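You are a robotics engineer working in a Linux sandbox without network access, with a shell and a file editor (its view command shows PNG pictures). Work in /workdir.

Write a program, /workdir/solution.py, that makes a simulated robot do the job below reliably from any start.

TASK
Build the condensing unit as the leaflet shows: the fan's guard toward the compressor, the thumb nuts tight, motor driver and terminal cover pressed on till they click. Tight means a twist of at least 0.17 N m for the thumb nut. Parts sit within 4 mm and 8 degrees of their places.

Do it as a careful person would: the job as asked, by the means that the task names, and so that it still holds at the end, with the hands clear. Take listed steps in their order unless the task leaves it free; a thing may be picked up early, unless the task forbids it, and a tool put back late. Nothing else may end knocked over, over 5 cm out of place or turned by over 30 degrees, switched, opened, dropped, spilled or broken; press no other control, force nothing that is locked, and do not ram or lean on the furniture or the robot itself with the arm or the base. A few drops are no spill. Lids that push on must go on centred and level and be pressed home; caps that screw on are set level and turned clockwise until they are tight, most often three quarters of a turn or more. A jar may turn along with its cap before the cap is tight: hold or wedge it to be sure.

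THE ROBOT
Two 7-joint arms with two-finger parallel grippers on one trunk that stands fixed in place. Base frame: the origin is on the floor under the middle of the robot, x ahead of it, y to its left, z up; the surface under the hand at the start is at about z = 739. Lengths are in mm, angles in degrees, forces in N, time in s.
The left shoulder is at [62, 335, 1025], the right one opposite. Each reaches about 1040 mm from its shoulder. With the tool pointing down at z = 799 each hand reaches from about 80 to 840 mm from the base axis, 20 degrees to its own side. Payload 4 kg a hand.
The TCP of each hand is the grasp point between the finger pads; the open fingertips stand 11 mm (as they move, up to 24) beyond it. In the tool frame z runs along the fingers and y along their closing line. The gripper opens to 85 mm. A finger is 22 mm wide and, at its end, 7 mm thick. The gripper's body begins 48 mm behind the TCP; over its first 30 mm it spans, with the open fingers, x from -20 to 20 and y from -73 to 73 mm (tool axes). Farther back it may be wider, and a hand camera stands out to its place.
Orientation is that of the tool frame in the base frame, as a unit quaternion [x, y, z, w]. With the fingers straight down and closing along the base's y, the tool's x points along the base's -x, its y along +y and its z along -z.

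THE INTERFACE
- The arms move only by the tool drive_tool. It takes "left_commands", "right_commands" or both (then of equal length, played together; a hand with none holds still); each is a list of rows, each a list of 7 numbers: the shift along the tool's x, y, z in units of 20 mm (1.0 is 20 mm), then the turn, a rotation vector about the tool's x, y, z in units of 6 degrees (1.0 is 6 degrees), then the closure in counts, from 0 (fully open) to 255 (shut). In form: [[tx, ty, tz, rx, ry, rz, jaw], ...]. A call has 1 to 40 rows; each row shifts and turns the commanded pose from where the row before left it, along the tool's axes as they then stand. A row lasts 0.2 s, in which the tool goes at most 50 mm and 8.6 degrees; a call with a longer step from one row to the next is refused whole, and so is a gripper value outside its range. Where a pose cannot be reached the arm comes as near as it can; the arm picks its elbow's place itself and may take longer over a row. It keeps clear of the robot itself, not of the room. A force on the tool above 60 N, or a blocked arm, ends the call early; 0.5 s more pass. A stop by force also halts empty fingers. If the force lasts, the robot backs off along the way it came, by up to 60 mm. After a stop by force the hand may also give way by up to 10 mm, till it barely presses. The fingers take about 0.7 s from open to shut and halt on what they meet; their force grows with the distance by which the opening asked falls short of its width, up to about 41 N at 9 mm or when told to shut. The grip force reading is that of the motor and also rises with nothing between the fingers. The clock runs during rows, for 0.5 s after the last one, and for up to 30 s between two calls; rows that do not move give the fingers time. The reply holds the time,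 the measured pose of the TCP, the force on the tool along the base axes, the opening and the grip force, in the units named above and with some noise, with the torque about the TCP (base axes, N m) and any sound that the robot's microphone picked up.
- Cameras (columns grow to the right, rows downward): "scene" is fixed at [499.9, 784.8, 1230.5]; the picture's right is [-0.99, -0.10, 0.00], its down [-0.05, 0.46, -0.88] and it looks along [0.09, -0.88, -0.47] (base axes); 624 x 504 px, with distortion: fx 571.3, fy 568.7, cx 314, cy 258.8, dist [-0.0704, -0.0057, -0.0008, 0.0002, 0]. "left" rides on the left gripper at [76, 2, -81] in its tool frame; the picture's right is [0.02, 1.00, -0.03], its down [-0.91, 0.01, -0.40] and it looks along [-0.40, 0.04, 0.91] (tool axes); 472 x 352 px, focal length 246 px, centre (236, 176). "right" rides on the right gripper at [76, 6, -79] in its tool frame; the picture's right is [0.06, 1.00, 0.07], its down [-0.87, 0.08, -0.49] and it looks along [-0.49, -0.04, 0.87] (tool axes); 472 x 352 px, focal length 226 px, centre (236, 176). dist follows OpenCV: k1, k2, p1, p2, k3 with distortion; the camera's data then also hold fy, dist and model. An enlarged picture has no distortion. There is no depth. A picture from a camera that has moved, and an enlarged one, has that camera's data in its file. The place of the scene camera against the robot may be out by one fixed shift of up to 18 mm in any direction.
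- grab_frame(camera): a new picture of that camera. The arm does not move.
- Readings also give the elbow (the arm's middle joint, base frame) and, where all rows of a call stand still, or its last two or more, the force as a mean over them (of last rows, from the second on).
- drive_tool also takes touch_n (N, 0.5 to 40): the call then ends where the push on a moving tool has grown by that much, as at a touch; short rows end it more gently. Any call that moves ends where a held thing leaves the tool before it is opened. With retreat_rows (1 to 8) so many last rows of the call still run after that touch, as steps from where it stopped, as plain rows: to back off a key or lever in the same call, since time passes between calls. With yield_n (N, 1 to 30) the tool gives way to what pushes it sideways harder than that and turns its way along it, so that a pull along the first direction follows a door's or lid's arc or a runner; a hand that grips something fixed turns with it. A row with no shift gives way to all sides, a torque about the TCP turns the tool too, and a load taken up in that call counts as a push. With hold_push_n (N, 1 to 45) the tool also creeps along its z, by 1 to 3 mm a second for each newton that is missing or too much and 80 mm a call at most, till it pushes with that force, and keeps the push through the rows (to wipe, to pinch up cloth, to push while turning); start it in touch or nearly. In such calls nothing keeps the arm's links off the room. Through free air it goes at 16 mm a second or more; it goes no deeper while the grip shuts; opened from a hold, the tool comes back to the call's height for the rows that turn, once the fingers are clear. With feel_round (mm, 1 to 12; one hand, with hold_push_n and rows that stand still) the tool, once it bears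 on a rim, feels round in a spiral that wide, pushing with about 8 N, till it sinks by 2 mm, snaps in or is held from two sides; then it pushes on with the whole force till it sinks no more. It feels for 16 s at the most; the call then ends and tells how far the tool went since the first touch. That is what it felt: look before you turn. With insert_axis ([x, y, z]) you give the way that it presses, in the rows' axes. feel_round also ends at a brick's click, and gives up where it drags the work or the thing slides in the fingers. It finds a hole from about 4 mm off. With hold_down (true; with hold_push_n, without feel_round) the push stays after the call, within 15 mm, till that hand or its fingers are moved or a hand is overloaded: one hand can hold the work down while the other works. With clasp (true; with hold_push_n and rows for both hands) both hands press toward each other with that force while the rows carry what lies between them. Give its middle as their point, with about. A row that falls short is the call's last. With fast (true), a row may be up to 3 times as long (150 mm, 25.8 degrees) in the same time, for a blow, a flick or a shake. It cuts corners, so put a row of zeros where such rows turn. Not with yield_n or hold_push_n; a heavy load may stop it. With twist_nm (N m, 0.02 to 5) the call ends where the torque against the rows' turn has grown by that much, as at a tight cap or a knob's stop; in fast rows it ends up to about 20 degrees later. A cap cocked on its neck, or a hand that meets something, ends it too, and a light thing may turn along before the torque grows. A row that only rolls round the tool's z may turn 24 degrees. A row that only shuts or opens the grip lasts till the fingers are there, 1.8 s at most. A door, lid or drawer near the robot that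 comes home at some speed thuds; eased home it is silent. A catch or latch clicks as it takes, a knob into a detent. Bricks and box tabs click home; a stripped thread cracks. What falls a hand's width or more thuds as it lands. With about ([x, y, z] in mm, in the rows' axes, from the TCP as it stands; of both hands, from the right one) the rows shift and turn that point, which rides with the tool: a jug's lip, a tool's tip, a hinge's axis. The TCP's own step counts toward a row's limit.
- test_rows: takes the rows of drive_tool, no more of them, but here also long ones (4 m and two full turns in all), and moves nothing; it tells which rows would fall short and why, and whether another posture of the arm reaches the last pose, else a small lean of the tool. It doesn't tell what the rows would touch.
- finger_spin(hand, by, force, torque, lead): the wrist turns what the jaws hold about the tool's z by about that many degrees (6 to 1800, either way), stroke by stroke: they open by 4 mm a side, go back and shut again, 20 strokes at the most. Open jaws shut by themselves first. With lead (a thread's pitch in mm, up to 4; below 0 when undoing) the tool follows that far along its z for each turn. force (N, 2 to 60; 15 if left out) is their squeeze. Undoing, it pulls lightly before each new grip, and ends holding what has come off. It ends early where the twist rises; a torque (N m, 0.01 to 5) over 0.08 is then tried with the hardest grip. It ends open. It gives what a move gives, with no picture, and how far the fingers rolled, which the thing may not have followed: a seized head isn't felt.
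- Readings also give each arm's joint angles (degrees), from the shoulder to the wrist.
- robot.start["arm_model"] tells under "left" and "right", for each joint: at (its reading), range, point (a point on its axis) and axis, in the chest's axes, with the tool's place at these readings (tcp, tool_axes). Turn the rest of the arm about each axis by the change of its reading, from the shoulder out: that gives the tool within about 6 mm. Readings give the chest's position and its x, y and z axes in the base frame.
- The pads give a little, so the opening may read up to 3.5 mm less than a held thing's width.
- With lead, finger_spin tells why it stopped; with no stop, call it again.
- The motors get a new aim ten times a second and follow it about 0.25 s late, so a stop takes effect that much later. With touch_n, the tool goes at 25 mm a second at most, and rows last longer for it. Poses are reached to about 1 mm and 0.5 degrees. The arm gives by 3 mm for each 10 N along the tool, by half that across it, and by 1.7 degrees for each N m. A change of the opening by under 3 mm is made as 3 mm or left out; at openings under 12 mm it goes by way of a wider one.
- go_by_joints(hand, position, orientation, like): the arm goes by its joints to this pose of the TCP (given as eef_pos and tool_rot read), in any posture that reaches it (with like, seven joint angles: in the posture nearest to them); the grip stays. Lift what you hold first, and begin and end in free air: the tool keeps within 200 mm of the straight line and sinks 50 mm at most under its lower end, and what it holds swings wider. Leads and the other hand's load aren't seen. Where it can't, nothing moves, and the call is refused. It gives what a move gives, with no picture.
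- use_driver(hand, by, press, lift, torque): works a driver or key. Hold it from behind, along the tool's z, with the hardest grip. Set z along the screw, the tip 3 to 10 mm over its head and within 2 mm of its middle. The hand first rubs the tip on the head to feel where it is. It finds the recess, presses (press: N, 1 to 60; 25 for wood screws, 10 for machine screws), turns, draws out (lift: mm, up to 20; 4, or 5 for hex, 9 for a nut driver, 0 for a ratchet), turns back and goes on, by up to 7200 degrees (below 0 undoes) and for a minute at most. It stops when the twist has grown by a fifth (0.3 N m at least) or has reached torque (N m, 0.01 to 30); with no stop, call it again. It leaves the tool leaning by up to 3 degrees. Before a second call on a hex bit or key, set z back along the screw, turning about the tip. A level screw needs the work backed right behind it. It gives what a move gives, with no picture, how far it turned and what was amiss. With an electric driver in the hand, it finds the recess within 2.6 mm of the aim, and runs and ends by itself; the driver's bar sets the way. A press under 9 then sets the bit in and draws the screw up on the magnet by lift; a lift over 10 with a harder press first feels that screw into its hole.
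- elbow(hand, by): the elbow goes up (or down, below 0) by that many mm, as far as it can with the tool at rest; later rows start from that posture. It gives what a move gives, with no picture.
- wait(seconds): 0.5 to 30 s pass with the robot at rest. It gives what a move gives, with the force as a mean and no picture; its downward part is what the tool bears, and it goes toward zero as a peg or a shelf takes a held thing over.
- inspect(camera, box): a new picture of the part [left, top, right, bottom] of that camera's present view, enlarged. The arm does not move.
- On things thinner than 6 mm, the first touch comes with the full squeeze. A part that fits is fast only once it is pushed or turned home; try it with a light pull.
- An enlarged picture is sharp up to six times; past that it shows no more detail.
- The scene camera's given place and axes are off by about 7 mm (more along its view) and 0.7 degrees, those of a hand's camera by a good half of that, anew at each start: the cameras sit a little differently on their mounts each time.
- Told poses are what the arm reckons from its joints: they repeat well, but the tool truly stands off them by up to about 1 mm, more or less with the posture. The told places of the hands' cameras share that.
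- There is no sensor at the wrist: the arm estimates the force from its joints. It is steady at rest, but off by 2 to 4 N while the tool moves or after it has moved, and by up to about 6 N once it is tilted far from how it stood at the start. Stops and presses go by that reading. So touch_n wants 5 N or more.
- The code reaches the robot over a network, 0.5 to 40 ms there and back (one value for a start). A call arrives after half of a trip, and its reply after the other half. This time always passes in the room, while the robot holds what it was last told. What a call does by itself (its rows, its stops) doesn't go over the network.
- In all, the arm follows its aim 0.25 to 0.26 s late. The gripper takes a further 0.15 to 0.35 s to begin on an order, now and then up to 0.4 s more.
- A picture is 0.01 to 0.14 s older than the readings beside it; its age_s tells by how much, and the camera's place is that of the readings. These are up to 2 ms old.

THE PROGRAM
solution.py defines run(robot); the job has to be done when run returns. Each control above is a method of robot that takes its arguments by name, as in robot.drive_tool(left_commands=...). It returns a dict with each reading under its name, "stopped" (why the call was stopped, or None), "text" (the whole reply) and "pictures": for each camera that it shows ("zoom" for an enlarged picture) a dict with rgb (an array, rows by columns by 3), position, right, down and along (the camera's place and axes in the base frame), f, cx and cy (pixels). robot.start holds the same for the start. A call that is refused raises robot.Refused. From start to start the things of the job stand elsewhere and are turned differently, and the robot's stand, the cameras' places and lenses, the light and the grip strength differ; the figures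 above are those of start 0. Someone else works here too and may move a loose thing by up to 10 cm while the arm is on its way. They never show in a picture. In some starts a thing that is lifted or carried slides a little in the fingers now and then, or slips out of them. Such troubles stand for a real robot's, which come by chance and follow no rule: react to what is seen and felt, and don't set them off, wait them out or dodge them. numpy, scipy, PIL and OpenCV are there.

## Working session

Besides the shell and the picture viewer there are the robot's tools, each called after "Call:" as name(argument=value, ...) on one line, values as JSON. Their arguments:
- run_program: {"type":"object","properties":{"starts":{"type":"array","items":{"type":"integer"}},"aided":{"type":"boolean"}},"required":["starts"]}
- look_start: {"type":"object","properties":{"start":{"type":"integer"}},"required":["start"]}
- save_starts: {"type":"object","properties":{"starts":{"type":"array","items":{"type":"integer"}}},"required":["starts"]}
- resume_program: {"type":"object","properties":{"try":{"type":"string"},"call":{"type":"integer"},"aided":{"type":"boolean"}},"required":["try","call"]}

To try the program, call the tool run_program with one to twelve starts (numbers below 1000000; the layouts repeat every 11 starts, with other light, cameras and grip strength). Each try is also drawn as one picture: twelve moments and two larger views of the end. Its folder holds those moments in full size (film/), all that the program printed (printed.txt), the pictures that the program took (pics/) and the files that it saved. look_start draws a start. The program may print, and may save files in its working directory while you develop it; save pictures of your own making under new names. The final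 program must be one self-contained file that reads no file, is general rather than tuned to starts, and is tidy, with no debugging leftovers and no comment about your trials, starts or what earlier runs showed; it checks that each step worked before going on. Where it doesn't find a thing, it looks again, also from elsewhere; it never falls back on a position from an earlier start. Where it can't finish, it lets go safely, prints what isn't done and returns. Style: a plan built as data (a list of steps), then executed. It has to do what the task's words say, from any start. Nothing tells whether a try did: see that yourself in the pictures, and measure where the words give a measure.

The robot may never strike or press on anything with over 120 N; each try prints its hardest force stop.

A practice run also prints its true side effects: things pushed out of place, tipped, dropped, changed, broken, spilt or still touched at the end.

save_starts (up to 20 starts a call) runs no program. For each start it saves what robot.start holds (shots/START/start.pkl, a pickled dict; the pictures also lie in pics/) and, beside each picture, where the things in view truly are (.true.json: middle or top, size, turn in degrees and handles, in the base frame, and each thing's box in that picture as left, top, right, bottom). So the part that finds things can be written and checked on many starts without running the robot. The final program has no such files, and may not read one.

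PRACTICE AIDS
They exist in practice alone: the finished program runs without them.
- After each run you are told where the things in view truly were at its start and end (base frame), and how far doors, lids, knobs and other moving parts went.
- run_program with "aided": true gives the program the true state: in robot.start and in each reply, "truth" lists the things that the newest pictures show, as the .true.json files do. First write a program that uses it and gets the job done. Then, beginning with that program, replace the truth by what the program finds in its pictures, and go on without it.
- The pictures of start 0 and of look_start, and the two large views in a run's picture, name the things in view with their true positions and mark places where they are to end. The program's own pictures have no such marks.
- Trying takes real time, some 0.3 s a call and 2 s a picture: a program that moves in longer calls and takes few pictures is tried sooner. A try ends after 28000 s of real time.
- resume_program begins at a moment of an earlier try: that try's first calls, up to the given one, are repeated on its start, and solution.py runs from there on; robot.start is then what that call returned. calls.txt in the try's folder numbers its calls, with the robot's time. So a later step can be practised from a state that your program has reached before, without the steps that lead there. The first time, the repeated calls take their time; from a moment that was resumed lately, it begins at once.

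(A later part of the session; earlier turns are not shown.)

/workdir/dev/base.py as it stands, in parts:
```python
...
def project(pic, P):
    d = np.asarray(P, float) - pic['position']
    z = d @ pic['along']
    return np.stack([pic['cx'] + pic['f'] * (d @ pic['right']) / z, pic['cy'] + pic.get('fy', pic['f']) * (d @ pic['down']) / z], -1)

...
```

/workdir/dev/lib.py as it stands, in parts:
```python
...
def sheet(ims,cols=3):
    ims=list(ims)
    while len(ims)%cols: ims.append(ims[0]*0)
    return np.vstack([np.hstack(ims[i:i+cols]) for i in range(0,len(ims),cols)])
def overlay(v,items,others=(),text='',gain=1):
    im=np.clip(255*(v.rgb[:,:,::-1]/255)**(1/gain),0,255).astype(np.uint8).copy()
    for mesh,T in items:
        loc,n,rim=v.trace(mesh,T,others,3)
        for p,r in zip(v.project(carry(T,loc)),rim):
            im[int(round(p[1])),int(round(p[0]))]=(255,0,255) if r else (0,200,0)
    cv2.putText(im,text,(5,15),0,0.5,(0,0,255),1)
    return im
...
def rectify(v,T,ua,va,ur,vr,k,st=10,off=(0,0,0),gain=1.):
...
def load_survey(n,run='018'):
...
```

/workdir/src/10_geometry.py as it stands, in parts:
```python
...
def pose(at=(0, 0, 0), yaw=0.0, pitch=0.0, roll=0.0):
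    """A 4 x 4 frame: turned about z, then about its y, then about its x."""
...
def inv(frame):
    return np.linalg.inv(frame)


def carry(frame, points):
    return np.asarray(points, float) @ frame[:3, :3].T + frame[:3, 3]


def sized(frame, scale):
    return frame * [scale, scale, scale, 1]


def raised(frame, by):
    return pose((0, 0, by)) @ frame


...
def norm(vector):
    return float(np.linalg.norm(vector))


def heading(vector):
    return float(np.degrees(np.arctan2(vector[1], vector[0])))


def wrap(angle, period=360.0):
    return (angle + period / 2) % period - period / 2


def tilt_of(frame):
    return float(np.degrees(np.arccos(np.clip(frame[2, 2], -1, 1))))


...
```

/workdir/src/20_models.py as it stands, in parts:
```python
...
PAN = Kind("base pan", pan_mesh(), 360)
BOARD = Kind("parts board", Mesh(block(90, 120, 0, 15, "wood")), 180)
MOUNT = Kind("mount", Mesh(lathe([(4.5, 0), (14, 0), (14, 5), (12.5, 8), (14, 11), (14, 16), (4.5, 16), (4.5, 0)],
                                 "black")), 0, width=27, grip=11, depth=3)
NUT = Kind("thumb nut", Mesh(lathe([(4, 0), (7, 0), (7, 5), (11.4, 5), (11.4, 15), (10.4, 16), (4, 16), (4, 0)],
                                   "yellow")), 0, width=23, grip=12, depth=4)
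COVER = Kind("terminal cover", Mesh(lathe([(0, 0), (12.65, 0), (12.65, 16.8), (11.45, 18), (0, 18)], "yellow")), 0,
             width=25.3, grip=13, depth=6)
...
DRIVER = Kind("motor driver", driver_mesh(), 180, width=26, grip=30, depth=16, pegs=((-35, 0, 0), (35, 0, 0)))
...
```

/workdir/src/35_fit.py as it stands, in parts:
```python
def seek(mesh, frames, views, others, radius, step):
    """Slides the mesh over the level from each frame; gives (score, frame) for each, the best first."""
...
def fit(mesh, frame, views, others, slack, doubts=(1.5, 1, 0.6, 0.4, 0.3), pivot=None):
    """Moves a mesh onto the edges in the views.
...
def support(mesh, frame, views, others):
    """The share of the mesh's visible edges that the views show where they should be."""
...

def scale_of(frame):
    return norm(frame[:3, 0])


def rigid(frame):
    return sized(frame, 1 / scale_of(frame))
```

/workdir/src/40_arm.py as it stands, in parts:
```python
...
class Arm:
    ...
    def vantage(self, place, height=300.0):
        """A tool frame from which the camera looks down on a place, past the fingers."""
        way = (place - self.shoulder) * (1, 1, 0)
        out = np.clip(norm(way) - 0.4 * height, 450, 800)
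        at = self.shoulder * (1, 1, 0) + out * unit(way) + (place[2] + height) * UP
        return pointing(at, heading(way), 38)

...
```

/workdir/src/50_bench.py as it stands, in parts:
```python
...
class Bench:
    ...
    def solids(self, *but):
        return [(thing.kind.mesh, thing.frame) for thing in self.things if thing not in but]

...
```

```bash
cd /workdir && cat dev/lib.py dev/seed.py dev/x1.py dev/x2.py dev/x3.py dev/t.py dev/st.py dev/snaps.py; ls view | head -50
```

```text
import pickle, json, inspect, sys, glob, os, time
for f in sorted(glob.glob('/workdir/src/*.py')): exec(compile(open(f).read(),f,'exec'))
np.set_printoptions(precision=2,suppress=True,linewidth=200)
def sheet(ims,cols=3):
    ims=list(ims)
    while len(ims)%cols: ims.append(ims[0]*0)
    return np.vstack([np.hstack(ims[i:i+cols]) for i in range(0,len(ims),cols)])
def overlay(v,items,others=(),text='',gain=1):
    im=np.clip(255*(v.rgb[:,:,::-1]/255)**(1/gain),0,255).astype(np.uint8).copy()
    for mesh,T in items:
        loc,n,rim=v.trace(mesh,T,others,3)
        for p,r in zip(v.project(carry(T,loc)),rim):
            im[int(round(p[1])),int(round(p[0]))]=(255,0,255) if r else (0,200,0)
    cv2.putText(im,text,(5,15),0,0.5,(0,0,255),1)
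    return im
def shift2d(v,mesh,T,others,mm):
    loc,n,rim=v.trace(mesh,T,others)
    P=carry(T,loc); px=v.project(P); k=v.f/v.depth(P).mean()
    b=np.round(np.arctan2(n[:,1],n[:,0])/(np.pi/8)).astype(int)%8
    c=np.zeros(2)
    for R,st in [(mm*k,3),(4,1)]:
        M=v.edge_map(st+1)
        g=np.arange(-R,R+.1,st); G=np.stack(np.meshgrid(g,g),-1).reshape(-1,2)+c
        q=np.clip(np.round(px[None]+G[:,None]).astype(int),0,v.size-1)
        sc=(M[b[None],q[...,1],q[...,0]]*np.where(rim,1,.5)).mean(1); c=G[sc.argmax()]
    return c
def T_of(p,q):
    T=pose(p); T[:3,:3]=Rotation.from_quat(q).as_matrix(); return T
def rectify(v,T,ua,va,ur,vr,k,st=10,off=(0,0,0),gain=1.):
    U,W=np.meshgrid(np.arange(ur[0],ur[1],1/k),np.arange(vr[0],vr[1],np.sign(vr[1]-vr[0])/k))
    P=np.zeros(U.shape+(3,))+off; P[...,ua]=U; P[...,va]=W
    im=cv2.remap(v.rgb,v.project(carry(T,P)).astype(np.float32),None,cv2.INTER_CUBIC)
    im=(255*(np.clip(im[:,:,::-1],0,255)/255)**(1/gain)).astype(np.uint8).copy()
    for a in range(-400,400,st):
        for b in range(-400,400,st):
            x,y=int(round((a-ur[0])*k)),int(round((b-vr[0])*k*np.sign(vr[1]-vr[0])))
            cv2.circle(im,(x,y),1,(0,255,255) if a and b else (0,0,255),-1)
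        if a%(2*st)==0:
            cv2.putText(im,str(a),(int((a-ur[0])*k)-8,10),0,.35,(255,0,0)); cv2.putText(im,str(a),(0,int((a-vr[0])*k*np.sign(vr[1]-vr[0]))+3),0,.35,(255,0,0))
    return im
def unpack(d,gap=85,pads=True,C=np.eye(4)):
    v=View.__new__(View); v.frame=d['frame']@C; v.f=d['f']; v.centre=d['centre']; v.rgb=cv2.imdecode(d['png'],1).astype(np.float32); v.size=np.array(v.rgb.shape[1::-1]); v.maps={}
    v.covers=[(fingers_mesh(gap,pads),d['tool'])]; return v
exec(open('/workdir/dev/seed.py').read().split('def save')[0])
class FakeRobot:
    def __init__(s,n): s.start=pickle.load(open(f'/workdir/shots/{n%11}/start.pkl','rb'))
    def grab_frame(s,camera): return s.start
def load_survey(n,run='018'):
    D=pickle.load(open(f'/workdir/runs/{run}_start{n}/survey.pkl','rb'))
    b=Bench(FakeRobot(n)); seed(b,D['truth'])
    cf=f'/workdir/dev/cal_{run}_{n}.pkl'
    if not os.path.exists(cf):
        for a in b.arms:
            a.mount,a.gap=D['mount'][a.name]; a.calibrate([unpack(d,pads=False) for d in D['pads'][a.name]])
        pickle.dump({a.name:a.correction for a in b.arms},open(cf,'wb'))
    C=pickle.load(open(cf,'rb'))
    return b,[unpack(d,C=C[a]) for a,d in D['wide']],[(k,T,unpack(d,C=C[a])) for a,k,T,d in D['zoom']]

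NAMES = {"compressor mount": MOUNT, "small compressor": COMPRESSOR, "guarded fan": FAN, "finned condenser": CONDENSER, "small receiver": RECEIVER, "discharge pipe": DISCHARGE_PIPE, "liquid pipe": LIQUID_PIPE, "thumb nut": NUT, "terminal cover": COVER, "motor driver": DRIVER, "base pan": PAN, "parts board": BOARD}
def seed(bench, truths):
    seen = {(t['name'], tuple(t['centre'])): t for tr in truths for t in tr if t['name'] in NAMES}.values()
    pan = next(t for t in seen if t['name'] == 'base pan')
    bench.scale = pan['size'][0] / 320; bench.level = pan['foot_top_z'][0]
    for t in seen:
        k = NAMES[t['name']]
        T = sized(pose((*t['centre'][:2], t['foot_top_z'][0]), t['yaw']), bench.scale)
        if k is COMPRESSOR: T = T @ pose((-15.5, 0, 0))
        bench.things.append(Thing(k, T))
def save(bench, name):
    pickle.dump((bench.level, bench.scale, [(t.kind.name, t.frame, t.built) for t in bench.things], [(a.correction, a.opening, a.load and bench.things.index(a.load), a.hold) for a in bench.arms]), open(f'state_{COUNT[1]}_{name}.pkl', 'wb'))
def restore(bench, data):
    bench.level, bench.scale, things, arms = data
    kinds = {k.name: k for k in NAMES.values()}
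    bench.things = [Thing(kinds[n], f, b) for n, f, b in things]
    for a, (c, o, l, h) in zip(bench.arms, arms):
        a.correction, a.opening, a.load, a.hold = c, o, None if l is None else bench.things[l], h
def pick(bench, thing, grip, squeeze=12):
    arm, width = grip.arm, thing.kind.width * bench.scale
    arm.opening = WIDE
    bench.travel(arm, lookout(rigid(thing.frame) @ grip.take, 20))
    assert bench.sight(arm, thing)
    tool = rigid(thing.frame) @ grip.take
    arm.opening = min(width + 16, WIDE)
    arm.move(raised(tool, 25), rest=2)
    ok = arm.move(tool, touch_n=8)
    dev('at grip', ok, untwist(inv(tool) @ arm.tool), arm.force)
    arm.set_opening(width - squeeze)
    dev('gripped', arm.gap, width, arm.reply[arm.name + '_finger_force'], untwist(inv(tool) @ arm.tool), arm.force)
    arm.take(thing)
    arm.move(raised(arm.tool, 25), pace=10, rest=2)
    dev('lifted', arm.gap, arm.force)
    bench.sight_load(arm)
def hover(bench, thing, grip, host, seat, entry):
    arm = grip.arm
    def goal(): return host.frame @ seat @ grip.turn @ inv(arm.hold)
    bench.travel(arm, lookout(goal(), entry + 8))
    assert bench.sight_load(arm)
    assert bench.sight(arm, host)
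    arm.move(raised(goal(), entry + 8), pace=20)
    for k in range(3):
        want = raised(goal(), entry + 6 - 1.5 * k)
        arm.move(want, rest=1)
        miss = carry(thing.frame, thing.kind.pegs) - carry(want @ arm.hold, thing.kind.pegs)
        dev('  miss', miss.ravel())
        if np.abs(miss[:, :2]).max() < 0.35: break
    return goal()
def place(bench, thing, grip, host, seat, entry):
    arm = grip.arm
    goal = hover(bench, thing, grip, host, seat, entry)
    for k in range(3):
        ok = arm.move(raised(goal, -2), touch_n=7, pace=4)
        dev('  down', ok, arm.tool[:3, 3] - goal[:3, 3], arm.force)
        if arm.tool[2, 3] - goal[2, 3] < 1.5: break
    else: raise Trouble('stuck')
    return goal
def release(bench, arm):
    thing, arm.load = arm.load, None
    thing.built = True
    arm.set_opening(arm.gap + 10)
    arm.move(raised(arm.tool, 25), lookout(arm.tool, 25), pace=15, rest=2)
    bench.sight(arm, thing)
def run(robot):
    robot = Spy(robot)
    bench = Bench(robot)
    truths = [robot.start['truth']]
    for a in bench.arms:
        a.unwind()
    views = []
    seed(bench, truths)
    pan = bench.first(PAN)
    for a in bench.arms:
        b = heading(pan.at - a.shoulder)
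        bench.travel(a, pointing(a.shoulder + carry(pose(yaw=b), (690, 0, -30)), b, 36))
        a.calibrate()
        views.append(a.look(pan.corners))
    f = fit(PAN.mesh, pan.frame, views, bench.solids(pan), (5, 5, 5, 0, 0, 3, 3), (3, 2, 1, .6, .4))
    dev('pan', f[:3, 3], heading(f[:, 0]), scale_of(f), bench.scale)
    snap('pan', views, [(PAN.mesh, f)], bench.solids(pan))
    mounts = [t for t in bench.things if t.kind is MOUNT]
    for m, (x, y) in zip(mounts, STUDS):
        seat = pose((x, y, 12))
        t = time.time(); g = choose_grip(bench, m, pan.frame @ seat, 31); dev(time.time() - t)
        pick(bench, m, g, 4); place(bench, m, g, pan, seat, 31); release(bench, g.arm)
    save(bench, 'mounts')
    m = bench.first(COMPRESSOR)
    g = choose_grip(bench, m, pan.frame @ COMPRESSOR_SEAT, 15)
    pick(bench, m, g); place(bench, m, g, pan, COMPRESSOR_SEAT, 15); release(bench, g.arm)
    save(bench, 'compressor')
def extra(r): return [l for l in r['text'].split('\n') if not l.startswith(('left', 'right', 'chest'))]
def press(arm, goal):
    for k in range(8):
        ok = arm.move(raised(arm.tool, -2.5), pace=2)
        dev('  press', arm.tool[:3, 3] - goal[:3, 3], arm.force, arm.gap, extra(arm.reply))
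        if 'click' in arm.reply['text'] or arm.force[2] > 45: break
    dev({k: v for k, v in arm.reply.items() if not k.startswith(('left', 'right', 'chest', 'text', 'truth'))})
    arm.move(raised(arm.tool, max(arm.force[2] - 5, 0) / 3), pace=2)
    dev('  ease', arm.tool[:3, 3] - goal[:3, 3], arm.force, arm.gap, extra(arm.reply))
def place(bench, thing, grip, host, seat, entry):
    arm = grip.arm
    goal = hover(bench, thing, grip, host, seat, entry)
    save(bench, 'hover')
    for k in range(2):
        ok = arm.move(raised(goal, -4), touch_n=7, pace=4)
        dev('  down', ok, arm.tool[:3, 3] - goal[:3, 3], arm.force, extra(arm.reply)[2:])
        if arm.tool[2, 3] - goal[2, 3] < 1.5: break
    return goal
def run(robot):
    robot = Spy(robot)
    bench = Bench(robot); restore(bench, STATE)
    pan = bench.first(PAN); comp = bench.first(COMPRESSOR)
    def between(a, b, z): a, b = np.array(a), np.array(b); return pose((*(a + b) / 2, z), heading(b - a))
    for kind, host, seat, entry in [(DRIVER, pan, pose((112, -76, 12)), 8), (COVER, comp, pose((11, -6, 82)), 11), (FAN, pan, pose((-75, 20, 12)), 18), (RECEIVER, pan, pose((-22, -68, 12)), 20), (CONDENSER, pan, pose((-109, 20, 12)), 20),
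            (LIQUID_PIPE, pan, between((-109, -40), (-22, -68), 132), 10), (DISCHARGE_PIPE, pan, between((-109, 80), (62, 26), 132), 10)]:
        m = bench.first(kind)
        g = choose_grip(bench, m, host.frame @ seat, entry)
        pick(bench, m, g); goal = place(bench, m, g, host, seat, entry)
        if kind in (DRIVER, COVER): press(g.arm, goal)
        release(bench, g.arm)
        dev([(t['centre'], t['yaw'], t['tilt'], t['foot_top_z']) for t in robot.truth if NAMES.get(t['name']) is kind])
        save(bench, 'done')
def run(robot):
    robot = Spy(robot)
    bench = Bench(robot)
    D = dict(wide=[], pads={}, zoom=[], mount={}, truth=[robot.start['truth']])
    for a in bench.arms: a.unwind()
    for a in bench.arms:
        D['pads'][a.name] = []; D['mount'][a.name] = (a.mount, a.gap)
        for bearing in (45, 10, -25):
            b = bearing * a.side
            a.move(*a.swing(a.tool, pointing(a.shoulder + carry(pose(yaw=b), (500, 0, 70)), b, 38)), rest=2)
            D['wide'].append((a.name, pack(a.look()))); D['truth'].append(robot.truth)
            D['pads'][a.name] += [pack(v) for v in a.look_at_pads()]
        a.move(*a.swing(a.tool, a.home))
    seed(bench, D['truth'])
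    for t in sorted(bench.things, key=lambda t: t.at[1]):
        a = min(bench.arms, key=lambda a: norm(a.shoulder - t.at))
        goal = a.vantage(t.at)
        if norm(goal[:3, 3] - a.tool[:3, 3]) > 130 or t.kind is PAN: bench.travel(a, goal)
        D['zoom'].append((a.name, t.kind.name, t.frame, pack(a.look(t.corners, 14))))
        if t.kind is PAN:
            bench.travel(a, a.vantage(t.at, 140))
            D['zoom'].append((a.name, t.kind.name, t.frame, pack(a.look(t.corners, 6))))
    pickle.dump(D, open('survey.pkl', 'wb'))
exec(open('dev/lib.py').read())
for n in range(11):
    b,wide,zoom=load_survey(n); t0=time.time()
    M=ColourMap(wide,b.level,(150,-1050),(1100,1050)); t1=time.time()
    out=[]
    for k in (PAN,COMPRESSOR,RECEIVER,FAN,CONDENSER,DRIVER,LIQUID_PIPE,DISCHARGE_PIPE,MOUNT,COVER,NUT):
        T=[t for t in b.things if t.kind is k]
        C=M.candidates(k,sized(pose((0,0,T[0].at[2]-b.level)),1 if k is PAN else b.scale),20)
        M.blank([(k.mesh,t.frame) for t in T])
        r=[]; idx=[]
        for t in T:
            d=[norm(c[1][:2,3]-t.at[:2]) for c in C]; i=int(np.argmin(d)); idx.append(i)
            r.append(f"{i}:{C[i][0]*100:.0f}/{d[i]:.0f}"+(f"/{wrap(heading(C[i][1][:,0])-heading(t.frame[:,0]),k.period):.0f}" if k.period else ''))
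        out.append(k.name.split()[-1 if 'pipe' not in k.name else 0][:4]+' '+','.join(r)+f" ({max(c[0] for i,c in enumerate(C) if i not in idx)*100:.0f})")
    print(n,' '.join(out),f'{time.time()-t0:.1f}')
import sys,glob,base64
f=glob.glob(f'/workdir/runs/{sys.argv[1]}*/state_{sys.argv[2]}_*.pkl')[0]
open('/workdir/dev/state.py','w').write(f"import base64\nSTATE = pickle.loads(base64.b64decode({base64.b64encode(open(f,'rb').read())!r}))\nCOUNT[1] = {sys.argv[2]}\n")
import sys,glob,cv2,numpy as np
run=glob.glob(f'/workdir/runs/{sys.argv[1]}*')[0]
ims=[]
for a in sys.argv[2:]:
    fs=sorted(glob.glob(f'{run}/snaps/{int(a):03d}_*')) if a.isdigit() else sorted(glob.glob(f'{run}/snaps/*{a}*'))
    for f in fs:
        im=cv2.imread(f); ims+=[im[:,i:i+472] for i in range(0,im.shape[1],472)]
c=min(len(ims),3 if len(ims)<=9 else 4)
while len(ims)%c: ims.append(ims[0]*0)
cv2.imwrite('/workdir/view/s.png',np.vstack([np.hstack(ims[i:i+c]) for i in range(0,len(ims),c)]))
a.png
b.png
c.png
comp.png
cond.png
cover.png
dis.png
driver.png
fan.png
leaf.png
liq.png
mount.png
nut.png
pan.png
panA.png
panB.png
panC.png
rec.png
s.png
sc1.png
sc2.png
survey0.png
survey9.png
```

View /workdir/start0/pics/000_scene.png

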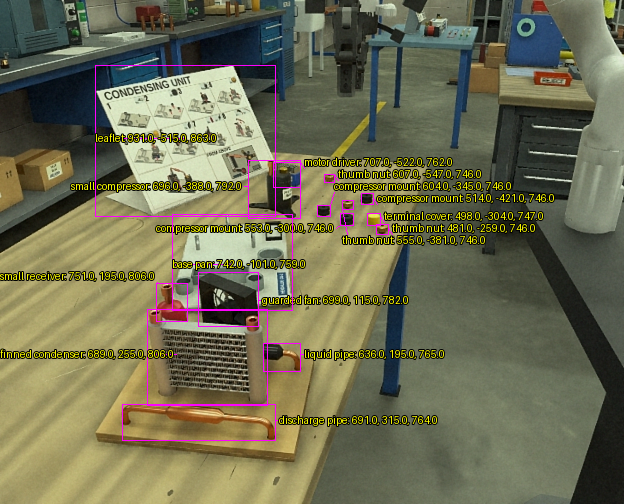

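View /workdir/runs/017_start0/film.png

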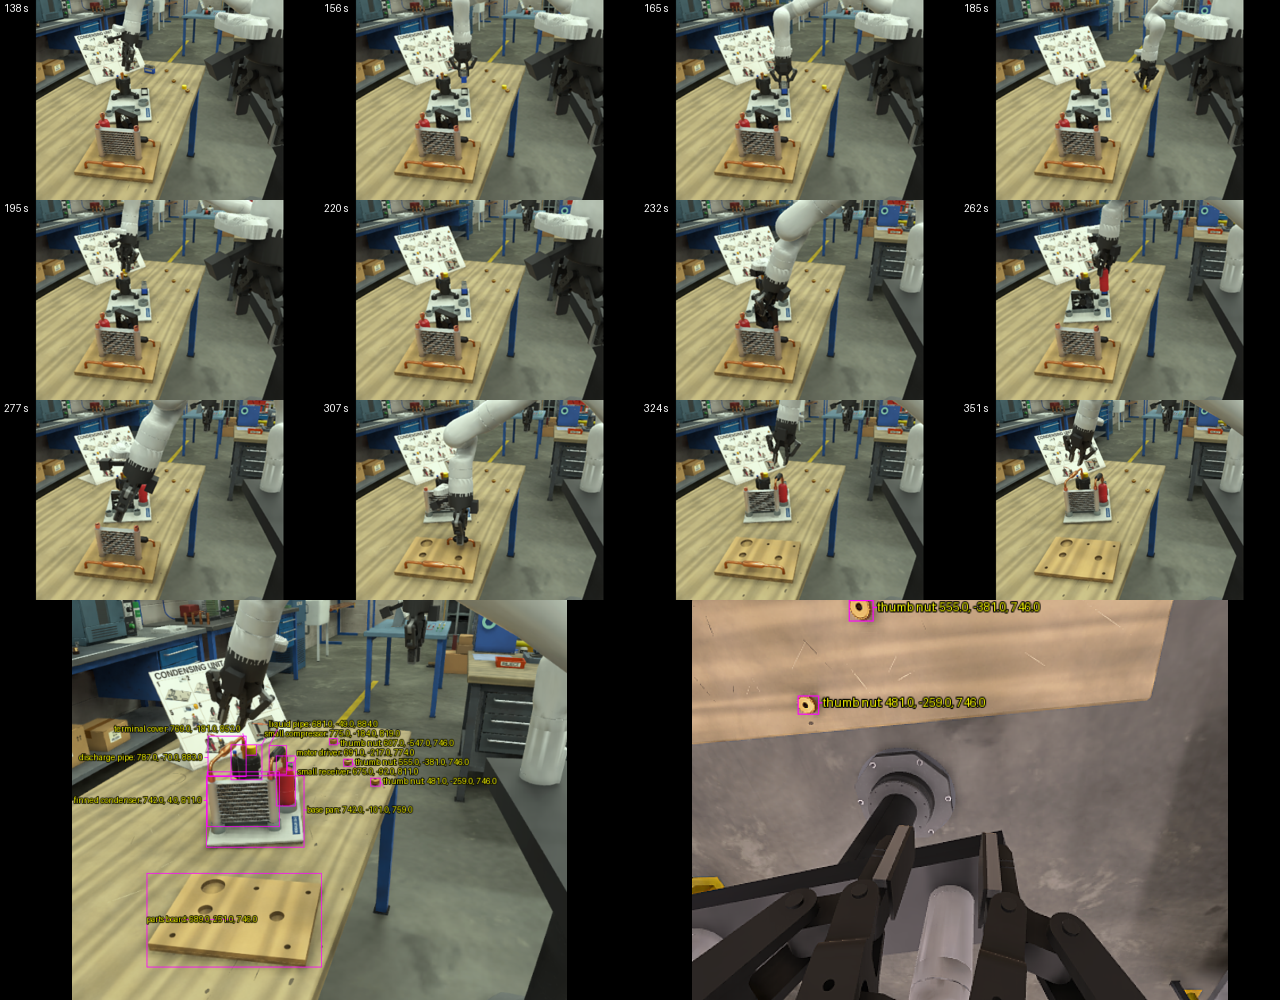

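```bash
cd /workdir && for r in 013 014 015 016; do echo == $r; head -70 runs/${r}_start0/printed.txt | cut -c1-220; done
```

```text
== 013
[114]    nut 6.92 [([717.0, -150.0, 784.0], 87.0, 0)]
[116] 0 False 172.6 132.61 [0.4 0.7 0.2] -0.12 -0.16 30.8 1.2
== 014
[114]    nut 6.98 [([717.0, -150.0, 784.0], 87.0, 0)]
[116] 0 False 172.3 132.46 [-0.2  0.8 -0.1] -0.11 -0.22 31.6 0.1
[116] stopped in row 7 (right hand): the held thing left the tool; the commanded pose is now the measured one
[118] 22.0 0.2
[119] 22.0 0.9
[122]    nut 6.59 [([717.0, -150.0, 784.0], 42.0, 0)]
[124] 1 False 182.1 132.46 [ 0.2 -0.7 -1.3] -0.22 -0.02 31.6 0.0
[124] stopped in row 7 (right hand): the torque grew by the amount asked; the commanded pose is now the measured one
== 015
[114] open None -171.62 [0.6 1.  0. ] [-0.24  0.2  -0.28] 31.2 0.0 [(784.0, 87.0)]
[116] shut None -171.62 [1.  0.9 0.1] [-0.28  0.31 -0.24] 23.2 18.3 [(784.0, 87.0)]
[118] 14 None 174.38 [ 0.4  1.7 -0.6] [-0.37  0.09 -0.18] 23.2 18.3 [(784.0, 73.0)]
[120] 0 None 160.55 [ 0.7 -0.7 -2.6] [-0.38  0.19 -0.1 ] 23.2 18.2 [(784.0, 60.0)]
[122] -10 None 150.68 [ 0.2 -0.9 -4.2] [-0.35 -0.01  0.  ] 23.2 18.3 [(784.0, 50.0)]
[124] -20 stopped in row 2 (right hand): the held thing left the tool; the commanded pose is now the measured one 140.23 [ 1.  -0.9 -0.5] [ 0.07  0.14 -0.21] 27.6 1.4 [(784.0, 50.0)]
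[126] -28 None 132.46 [-0.7 -1.2  2.2] [-0.09  0.02 -0.18] 22.4 1.8 [(784.0, 46.0)]
[129] open None -171.74 [ 1.  -0.8 -1.2] [ 0.01  0.12 -0.23] 31.6 0.1 [(784.0, 46.0)]
[131] shut None -171.74 [ 0.9 -0.4 -1.1] [-0.01  0.08 -0.19] 22.8 20.6 [(784.0, 46.0)]
[133] 17 None 132.71 [ 0.3  0.3 -1.5] [ 0.05 -0.13 -0.06] 22.0 18.4 [(783.0, -3.0)]
[136] open None -171.4 [ 1.3  0.5 -1.1] [-0.2   0.15 -0.11] 31.2 0.1 [(783.0, -3.0)]
[138] shut None -171.4 [ 1.4  0.1 -0.9] [-0.12  0.21 -0.14] 23.2 24.1 [(783.0, -3.0)]
[140] 17 twist None 132.35 [ 0.7  0.2 -3. ] [ 0.    0.03 -0.15] 23.2 23.9 [(783.0, -59.0)]
== 016
[116] 0 6.88 [(784.0, 87.0)]  132.35 [-0.4 -0.2  0.5] -0.27 -0.16 23.2 23.2 40.1
[121] 1 6.81 [(784.0, 31.0)]  132.2 [ 0.4  0.4 -0.4] -0.17 -0.21 23.6 23.6 41.5
[126] 2 6.54 [(783.0, -26.0)]  132.35 [ 1.1  0.9 -0.9] -0.02 0.02 23.2 23.2 40.5
[131] 3 6.37 [(783.0, -82.0)]  132.1 [-0.1 -3.  -1.2] -0.06 -0.13 22.0 22.0 36.8
[136] 4 6.06 [(783.0, -138.0)]  132.46 [-1.7  0.3  1.4] -0.19 -0.17 23.2 23.2 41.2
[141] 5 5.93 [(783.0, 166.0)]  132.46 [-0.6  0.7 -0.8] -0.07 -0.24 23.6 23.6 40.8
[146] 6 5.82 [(783.0, 110.0)]  132.2 [-1.  -2.2 -0.1] -0.07 -0.07 23.2 23.2 40.7
[151] 7 5.69 [(782.0, 54.0)]  132.46 [0.2 0.5 0. ] -0.13 -0.34 22.0 22.0 36.5
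[156] 8 5.42 [(782.0, -2.0)]  132.46 [ 0.   2.6 -1.3] -0.1 0.05 23.2 23.2 40.8
[161] 9 5.44 [(782.0, -58.0)]  132.71 [-0.3 -0.2 -1.1] -0.11 -0.36 23.6 23.6 41.1
[166] 10 4.71 [(782.0, -114.0)]  132.87 [0.1 0.6 1.4] 0.0 -0.17 23.2 23.2 40.9
[171] 11 4.9 [(782.0, -169.0)]  132.46 [ 0.7  0.2 -0.5] -0.27 0.06 22.0 22.0 36.6
[176] 12 4.49 [(781.0, 134.0)]  132.61 [ 0.  -3.  -0.4] -0.09 -0.03 23.2 22.8 39.8
[181] 13 4.65 [(781.0, 79.0)]  132.71 [-0.5 -3.1 -1.6] -0.21 -0.13 23.6 23.6 40.6
[186] 14 4.44 [(781.0, 23.0)]  132.35 [-2.1  2.1  3.6] -0.18 0.07 23.6 23.2 39.9
[191] 15 4.25 [(781.0, -34.0)]  132.2 [ 2.9  2.6 -0.1] -0.08 -0.2 22.0 22.0 35.5
[196] 16 3.77 [(781.0, -92.0)]  132.46 [-1.  -1.5  0.4] -0.11 -0.18 23.2 23.2 39.8
[201] 17 3.83 [(781.0, -147.0)]  132.72 [-1.2  0.7 -1.3] -0.22 -0.12 23.6 23.6 40.9
[206] 18 3.51 [(780.0, 157.0)]  132.2 [-1.8  2.2  2.5] -0.06 -0.11 23.2 23.2 40.8
[211] 19 3.41 [(780.0, 100.0)]  132.46 [ 0.5  0.7 -2.1] -0.06 -0.18 22.0 22.0 36.1
[216] 20 2.78 [(780.0, 44.0)]  132.35 [ 0.2 -1.9  2. ] -0.02 -0.04 23.2 23.2 39.6
[221] 21 2.88 [(780.0, -12.0)]  132.35 [ 0.1 -0.1 -1.6] 0.0 -0.01 23.6 23.6 41.1
[226] 22 2.73 [(780.0, -68.0)]  132.2 [-0.6  0.5  0. ] -0.28 -0.26 23.2 23.2 39.8
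[231] 23 2.88 [(779.0, -125.0)]  132.46 [-0.8  0.5 -0.9] -0.11 -0.12 22.0 22.0 35.9
[236] 24 2.23 [(779.0, 179.0)]  132.61 [-0.5 -0.3  2.2] -0.23 0.0 23.2 23.2 40.2
[241] 25 2.3 [(779.0, 123.0)]  132.35 [3.  0.2 0.4] -0.05 -0.09 23.6 23.6 40.4
[246] 26 2.36 [(779.0, 67.0)]  132.2 [ 1.2 -3.2 -1.1] 0.0 -0.1 23.2 23.2 40.8
[251] 27 1.9 [(779.0, 10.0)]  132.71 [ 0.4 -0.2 -0.9] -0.17 -0.11 22.0 22.0 36.4
[256] 28 2.07 [(779.0, -46.0)]  132.82 [-0.7  0.3  0.8] -0.15 -0.13 23.2 22.8 39.6
[261] 29 1.77 [(778.0, -101.0)]  132.46 [ 0.8  0.7 -1.5] -0.05 -0.19 23.6 23.6 41.1
[266] 30 1.62 [(778.0, -156.0)]  132.71 [3.1 0.3 1. ] -0.03 -0.08 23.6 23.6 39.9
[271] 31 1.4 [(778.0, 148.0)]  132.1 [ 0.4  0.6 -0.8] 0.07 -0.2 22.0 22.0 35.8
[276] 32 1.32 [(778.0, 88.0)]  132.46 [ 0.3 -2.8 -0.9] -0.17 -0.05 23.2 23.2 40.0
[281] 33 0.68 [(778.0, 32.0)]  132.46 [1.2 0.7 1.3] -0.07 -0.08 23.6 23.6 41.1
[286] 34 0.67 [(777.0, -24.0)]  132.61 [ 0.3 -0.5 -1.1] -0.06 -0.17 23.2 23.2 41.1
[291] 35 0.7 [(777.0, -80.0)]  132.61 [-0.3  0.4 -3.2] -0.32 -0.01 22.0 22.0 36.1
[296] 36 0.4 [(777.0, -136.0)]  132.46 [ 3.1  0.6 -2.5] -0.1 -0.14 23.2 22.8 39.4
[301] 37 0.35 [(777.0, 171.0)]  132.1 [-1.   3.7 -1.6] 0.06 -0.05 23.6 23.6 41.1
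[306] 38 0.01 [(777.0, 114.0)]  132.35 [-2.6 -1.3 -0.2] -0.09 -0.05 23.6 23.6 40.2
[311] 39 -0.34 [(777.0, 58.0)]  132.82 [-1.3  0.3  1.7] -0.1 0.42 22.0 22.0 36.3
[316] 40 -0.44 [(776.0, 0.0)]  133.08 [ 0.4  0.  -1.3] 0.02 0.16 22.8 22.0 36.6
[321] 41 -0.56 [(776.0, 0.0)]  132.87 [-1.2 -0.3 -0.2] -0.39 0.12 22.8 22.0 36.4
[326] 42 -0.39 [(776.0, -2.0)]  the torque grew by  172.89 [ 0.   1.5 -0.7] -0.14 -0.06 23.2 22.4 38.4
[329] -0.57 [(776.0, -2.0)]
```

View /workdir/view/leaf.png

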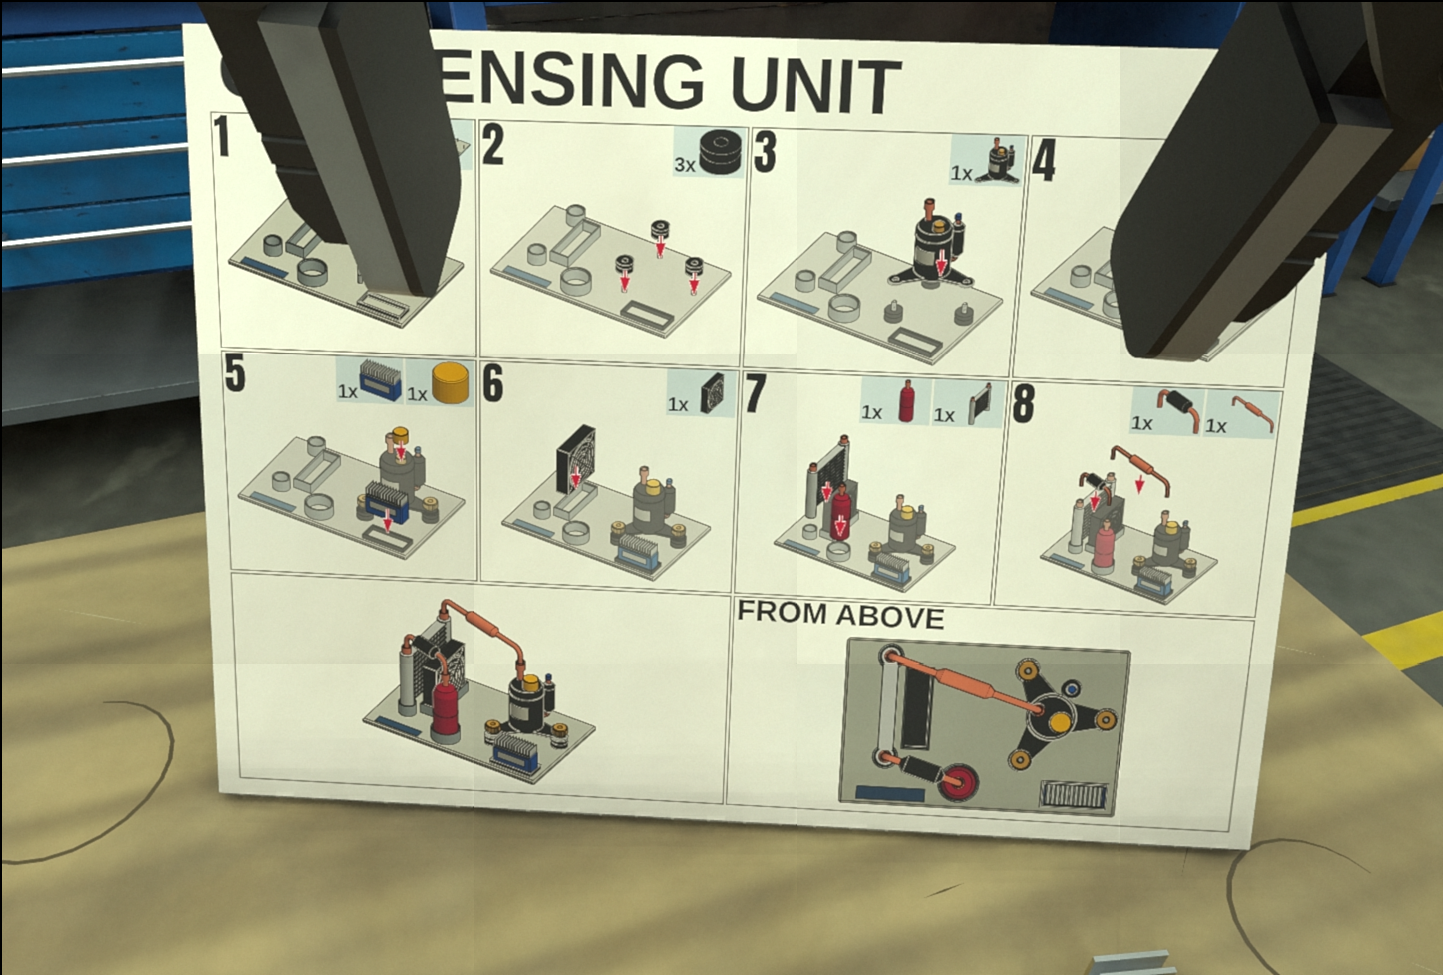

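```bash
cd /workdir && python3 - <<'E'
s=open('src/35_fit.py').read()
s=s.replace('''def scale_of(frame):
    return norm(frame[:3, 0])


def rigid(frame):
    return sized(frame, 1 / scale_of(frame))
''','''def locate(kind, frames, views, others, radius, turn):
    """Where a resting thing is, within `radius` mm and `turn` degrees of one of the frames: (support, frame)."""
    mesh = kind.mesh
    reach = np.linalg.norm((mesh.corners @ frames[0][:2, :3].T), axis=1).max()
    for step in [radius / 8] * (radius > 8) + [min(0.4 + reach / 300, 0.8)]:
        notch = np.degrees(1.5 * step / reach)
        count = np.ceil(turn / notch) if kind.period or tilt_of(rigid(frames[0])) > 5 else 0
        turns = [pose(yaw=k * notch) for k in np.arange(-count, count + 1)]
        frames = [pose(frame[:3, 3]) @ yaw @ pose(-frame[:3, 3]) @ frame for frame in frames for yaw in turns]
        frames = [frame for _, frame in seek(mesh, frames, views, others, radius, step)[:3]]
        radius, turn = 7, notch / 2
    frames = [fit(mesh, frame, views, others, (2, 2, 0, 0, 0, 3, 0), (0.8, 0.5, 0.3)) for frame in frames[:2]]
    return max(((support(mesh, frame, views, others), frame) for frame in frames), key=lambda pair: pair[0])
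''')
open('src/35_fit.py','w').write(s)
s=open('src/10_geometry.py').read()
s=s.replace('''def raised(frame, by):''','''def scale_of(frame):
    return norm(frame[:3, 0])


def rigid(frame):
    return sized(frame, 1 / scale_of(frame))


def raised(frame, by):''')
open('src/10_geometry.py','w').write(s)
E
cat > dev/t.py <<'E'
exec(open('dev/lib.py').read())
rng=np.random.default_rng(0); ims=[]
for n in range(11):
    b,wide,zoom=load_survey(n); out=[]; t0=time.time()
    for name,T,v in zoom:
        t=next(t for t in b.things if np.allclose(t.frame,T)); k=t.kind
        if k is PAN: continue
        S=pose((*rng.uniform(-11,11,2),0))@T@pose(yaw=rng.uniform(-1,1)*min(15,600/norm(k.mesh.high[:2])))
        s,F=locate(k,[S],[v],b.solids(t),20,min(20,900/norm(k.mesh.high[:2])))
        d=norm(F[:3,3]-T[:3,3]); y=wrap(heading(F[:,0])-heading(T[:,0]),k.period) if k.period else 0
        alt=''
        if k in (NUT,COVER,MOUNT): alt='('+','.join(f"{locate(o,[S],[v],b.solids(t),20,0)[0]*100:.0f}" for o in (NUT,COVER,MOUNT) if o is not k)+')'
        out.append(f"{name.split()[-1 if 'pipe' not in name else 0][:4]} {s*100:.0f}{alt}"+(f"!{d:.0f}/{y:.0f}" if d>6 or abs(y)>3 else ''))
        if s<0.7 and k is not BOARD: ims.append(overlay(v,[(k.mesh,F)],b.solids(t),f'{n} {name} {s:.2f}'))
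    print(n,' '.join(sorted(out)),f'{time.time()-t0:.1f}')
cv2.imwrite('view/a.png',sheet(ims[:16],4))
E
python3 dev/t.py
```

```text
0 boar 93 comp 81 cond 88 cove 93(34,37) disc 95 driv 66 fan 94 liqu 95 moun 94(23,42) moun 94(27,39) moun 95(29,35) nut 0(0,0)!29/0 nut 87(57,34) nut 89(42,41) rece 95 5.4
1 boar 97 comp 84 cond 90 cove 89(47,27) disc 90 driv 69 fan 96 liqu 87 moun 95(29,34) moun 95(31,33) moun 96(29,35) nut 83(58,31) nut 85(51,23) nut 87(50,35) rece 97 5.3
2 boar 98 comp 83 cond 90 cove 94(66,36) disc 93 driv 68 fan 92 liqu 93 moun 87(33,33) moun 93(25,24) moun 95(32,36) nut 86(40,32) nut 87(37,35) nut 87(46,41) rece 95 5.4
3 boar 78 comp 83 cond 91 cove 80(35,34) disc 96 driv 64 fan 90 liqu 94 moun 84(19,29) moun 90(24,35) moun 94(29,39) nut 86(47,33) nut 87(47,31) nut 92(50,28) rece 96 5.8
4 boar 79 comp 84 cond 88 cove 96(44,35) disc 95 driv 70 fan 96 liqu 93 moun 86(20,24) moun 93(29,35) moun 95(29,39) nut 82(59,31) nut 86(58,39) nut 87(58,52) rece 91 5.1
5 boar 76 comp 76 cond 92 cove 92(42,37) disc 89 driv 65 fan 97 liqu 95 moun 89(22,37) moun 89(31,35) moun 94(27,39) nut 85(52,47) nut 86(49,39) nut 87(41,49) rece 95 5.5
6 boar 78 comp 82 cond 87 cove 96(48,29) disc 90 driv 61 fan 97 liqu 96 moun 88(19,25) moun 96(16,20) moun 96(30,33) nut 68(65,34) nut 81(48,44) nut 85(42,33) rece 95 5.3
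7 boar 82 comp 82 cond 90 cove 95(47,31) disc 96 driv 72 fan 87 liqu 95 moun 91(27,39) moun 92(21,29) moun 93(24,28) nut 82(53,35) nut 86(38,30) nut 87(55,31) rece 97 4.9
8 boar 56 comp 84 cond 86 cove 97(47,32) disc 96 driv 77 fan 97 liqu 94 moun 91(19,35) moun 96(21,31) moun 96(22,29) nut 87(50,35) nut 88(46,34) nut 90(47,41) rece 94 5.0
9 boar 73 comp 78 cond 88 cove 94(45,33) disc 96 driv 70 fan 94 liqu 94 moun 90(24,27) moun 95(27,32) moun 96(20,26) nut 84(57,37) nut 84(68,38) nut 90(45,44) rece 96 5.0
10 boar 96 comp 82 cond 89 cove 91(40,36) disc 96 driv 0!23/-20 fan 97 liqu 95 moun 94(16,22) moun 94(26,30) moun 96(17,27) nut 78(38,31) nut 78(38,34) nut 87(57,31) rece 95 3.6
```

View /workdir/view/a.png

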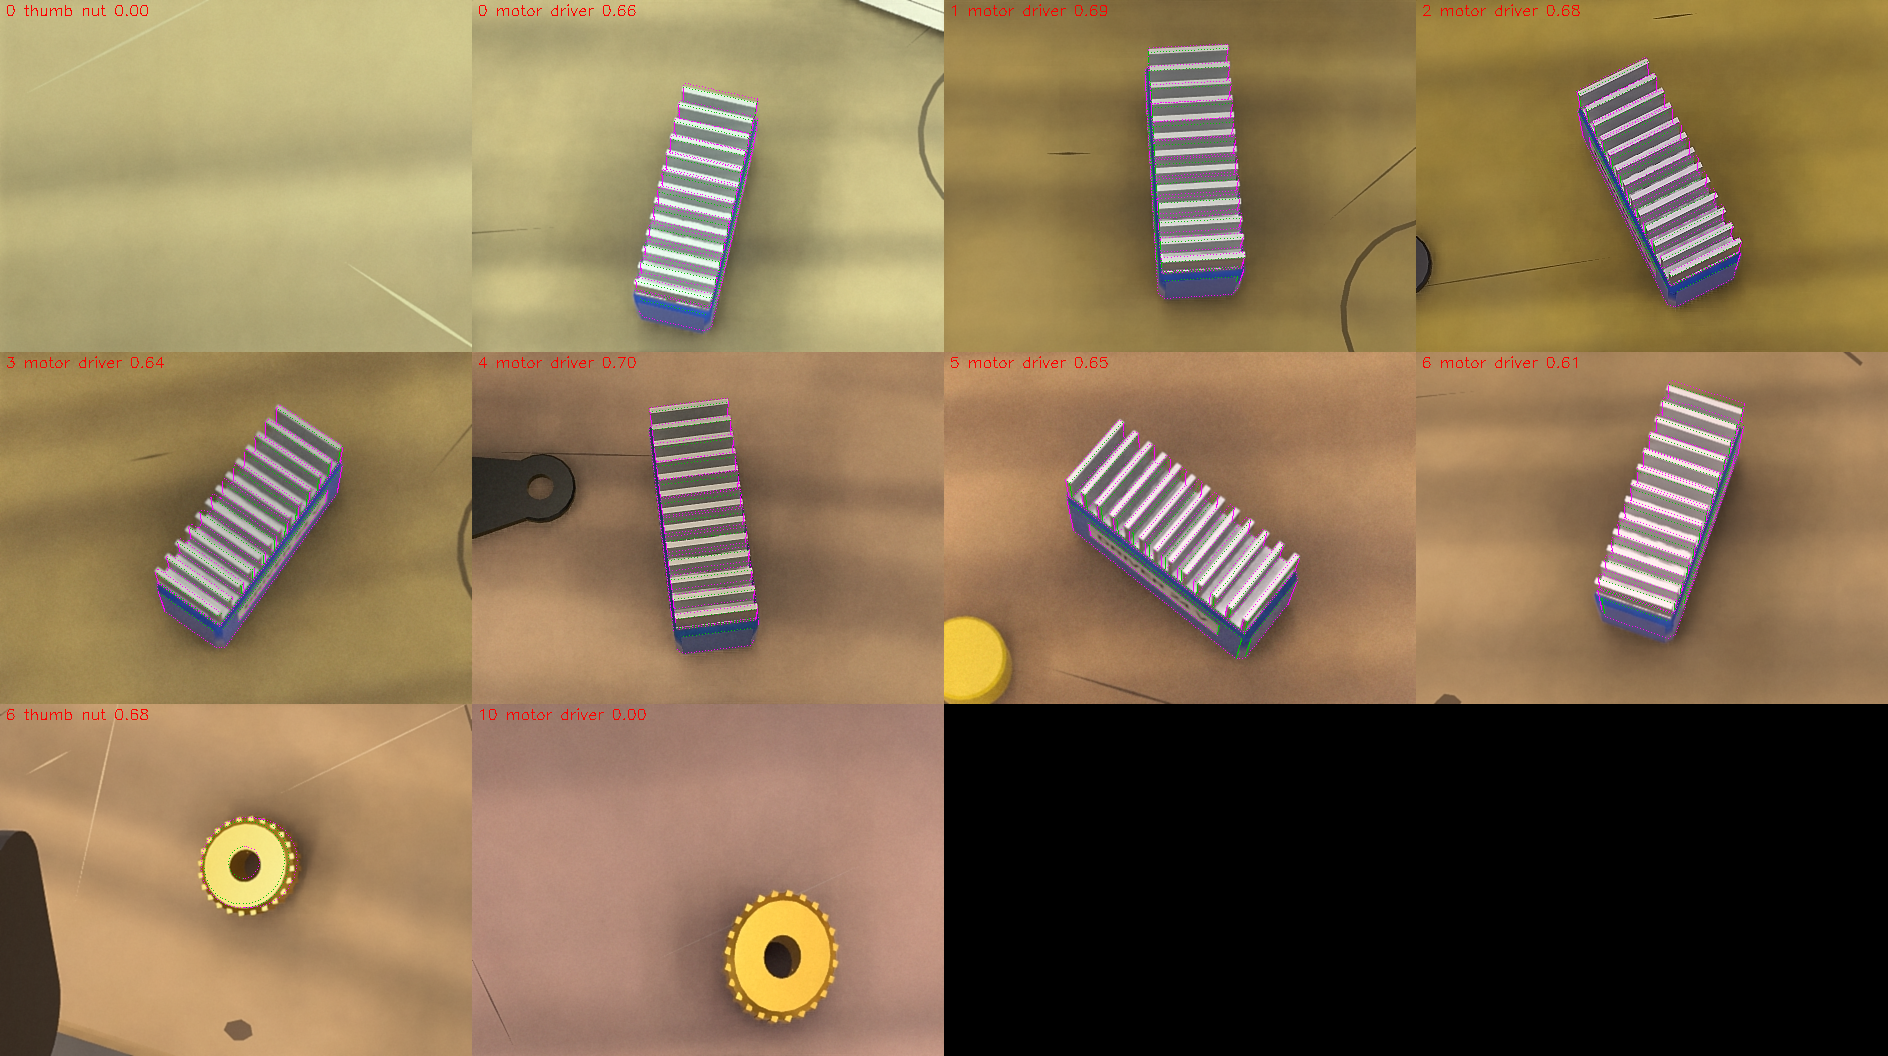

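```bash
cd /workdir && cat > dev/t2.py <<'E'
exec(open('dev/lib.py').read())
for n,kn in ((0,NUT),(10,DRIVER)):
    b,wide,zoom=load_survey(n)
    for name,T,v in zoom:
        if name==kn.name:
            a=min(b.arms,key=lambda a:norm(a.shoulder-T[:3,3]))
            print(n,T[:3,3],v.covers[0][1][:3,3],a.vantage(T[:3,3])[:3,3],v.project(T[:3,3]),v.f)
ims=[]
for n in (0,1,5,6):
    b,wide,zoom=load_survey(n)
    for name,T,v in zoom:
        if name==DRIVER.name:
            s,F=locate(DRIVER,[T],[v],[],8,5)
            ims.append(rectify(v,F,0,1,(-45,45),(20,-20),10,5,(0,0,50)))
            if n==5: side=rectify(v,F,0,2,(-45,45),(55,-25),10,5,(0,13*np.sign(carry(inv(F),v.eye)[1]),0))
cv2.imwrite('view/a.png',np.vstack([sheet(ims,2),np.hstack([side,side*0])[:620]]))
E
python3 dev/t2.py; grep -c . runs/018_start10/log.txt; grep -v "\[\]$" runs/018_start10/log.txt | grep -v inspect | cut -c1-400 | tail -12
```

```text
0 [ 607. -547.  739.] [ 391.3 -460.5 1025.3] [ 495.45 -502.77 1039.  ] [ 198.42 -599.36] 1346.9
0 [ 555. -381.  739.] [ 507.5 -376.8 1038.5] [ 507.54 -376.12 1039.  ] [225.05 213.88] 1348.8
0 [ 481. -259.  739.] [ 507.5 -376.8 1038.5] [ 503.62 -255.18 1039.  ] [235.07 209.25] 1346.9
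10 [ 610. -556.  740.] [ 390.8 -460.9 1023.7] [ 499.   -510.41 1040.  ] [ 227.22 -483.25] 1340.9
54
1 grab_frame {'camera': 'left'} ['taken']
2 grab_frame {'camera': 'right'} ['taken']
```

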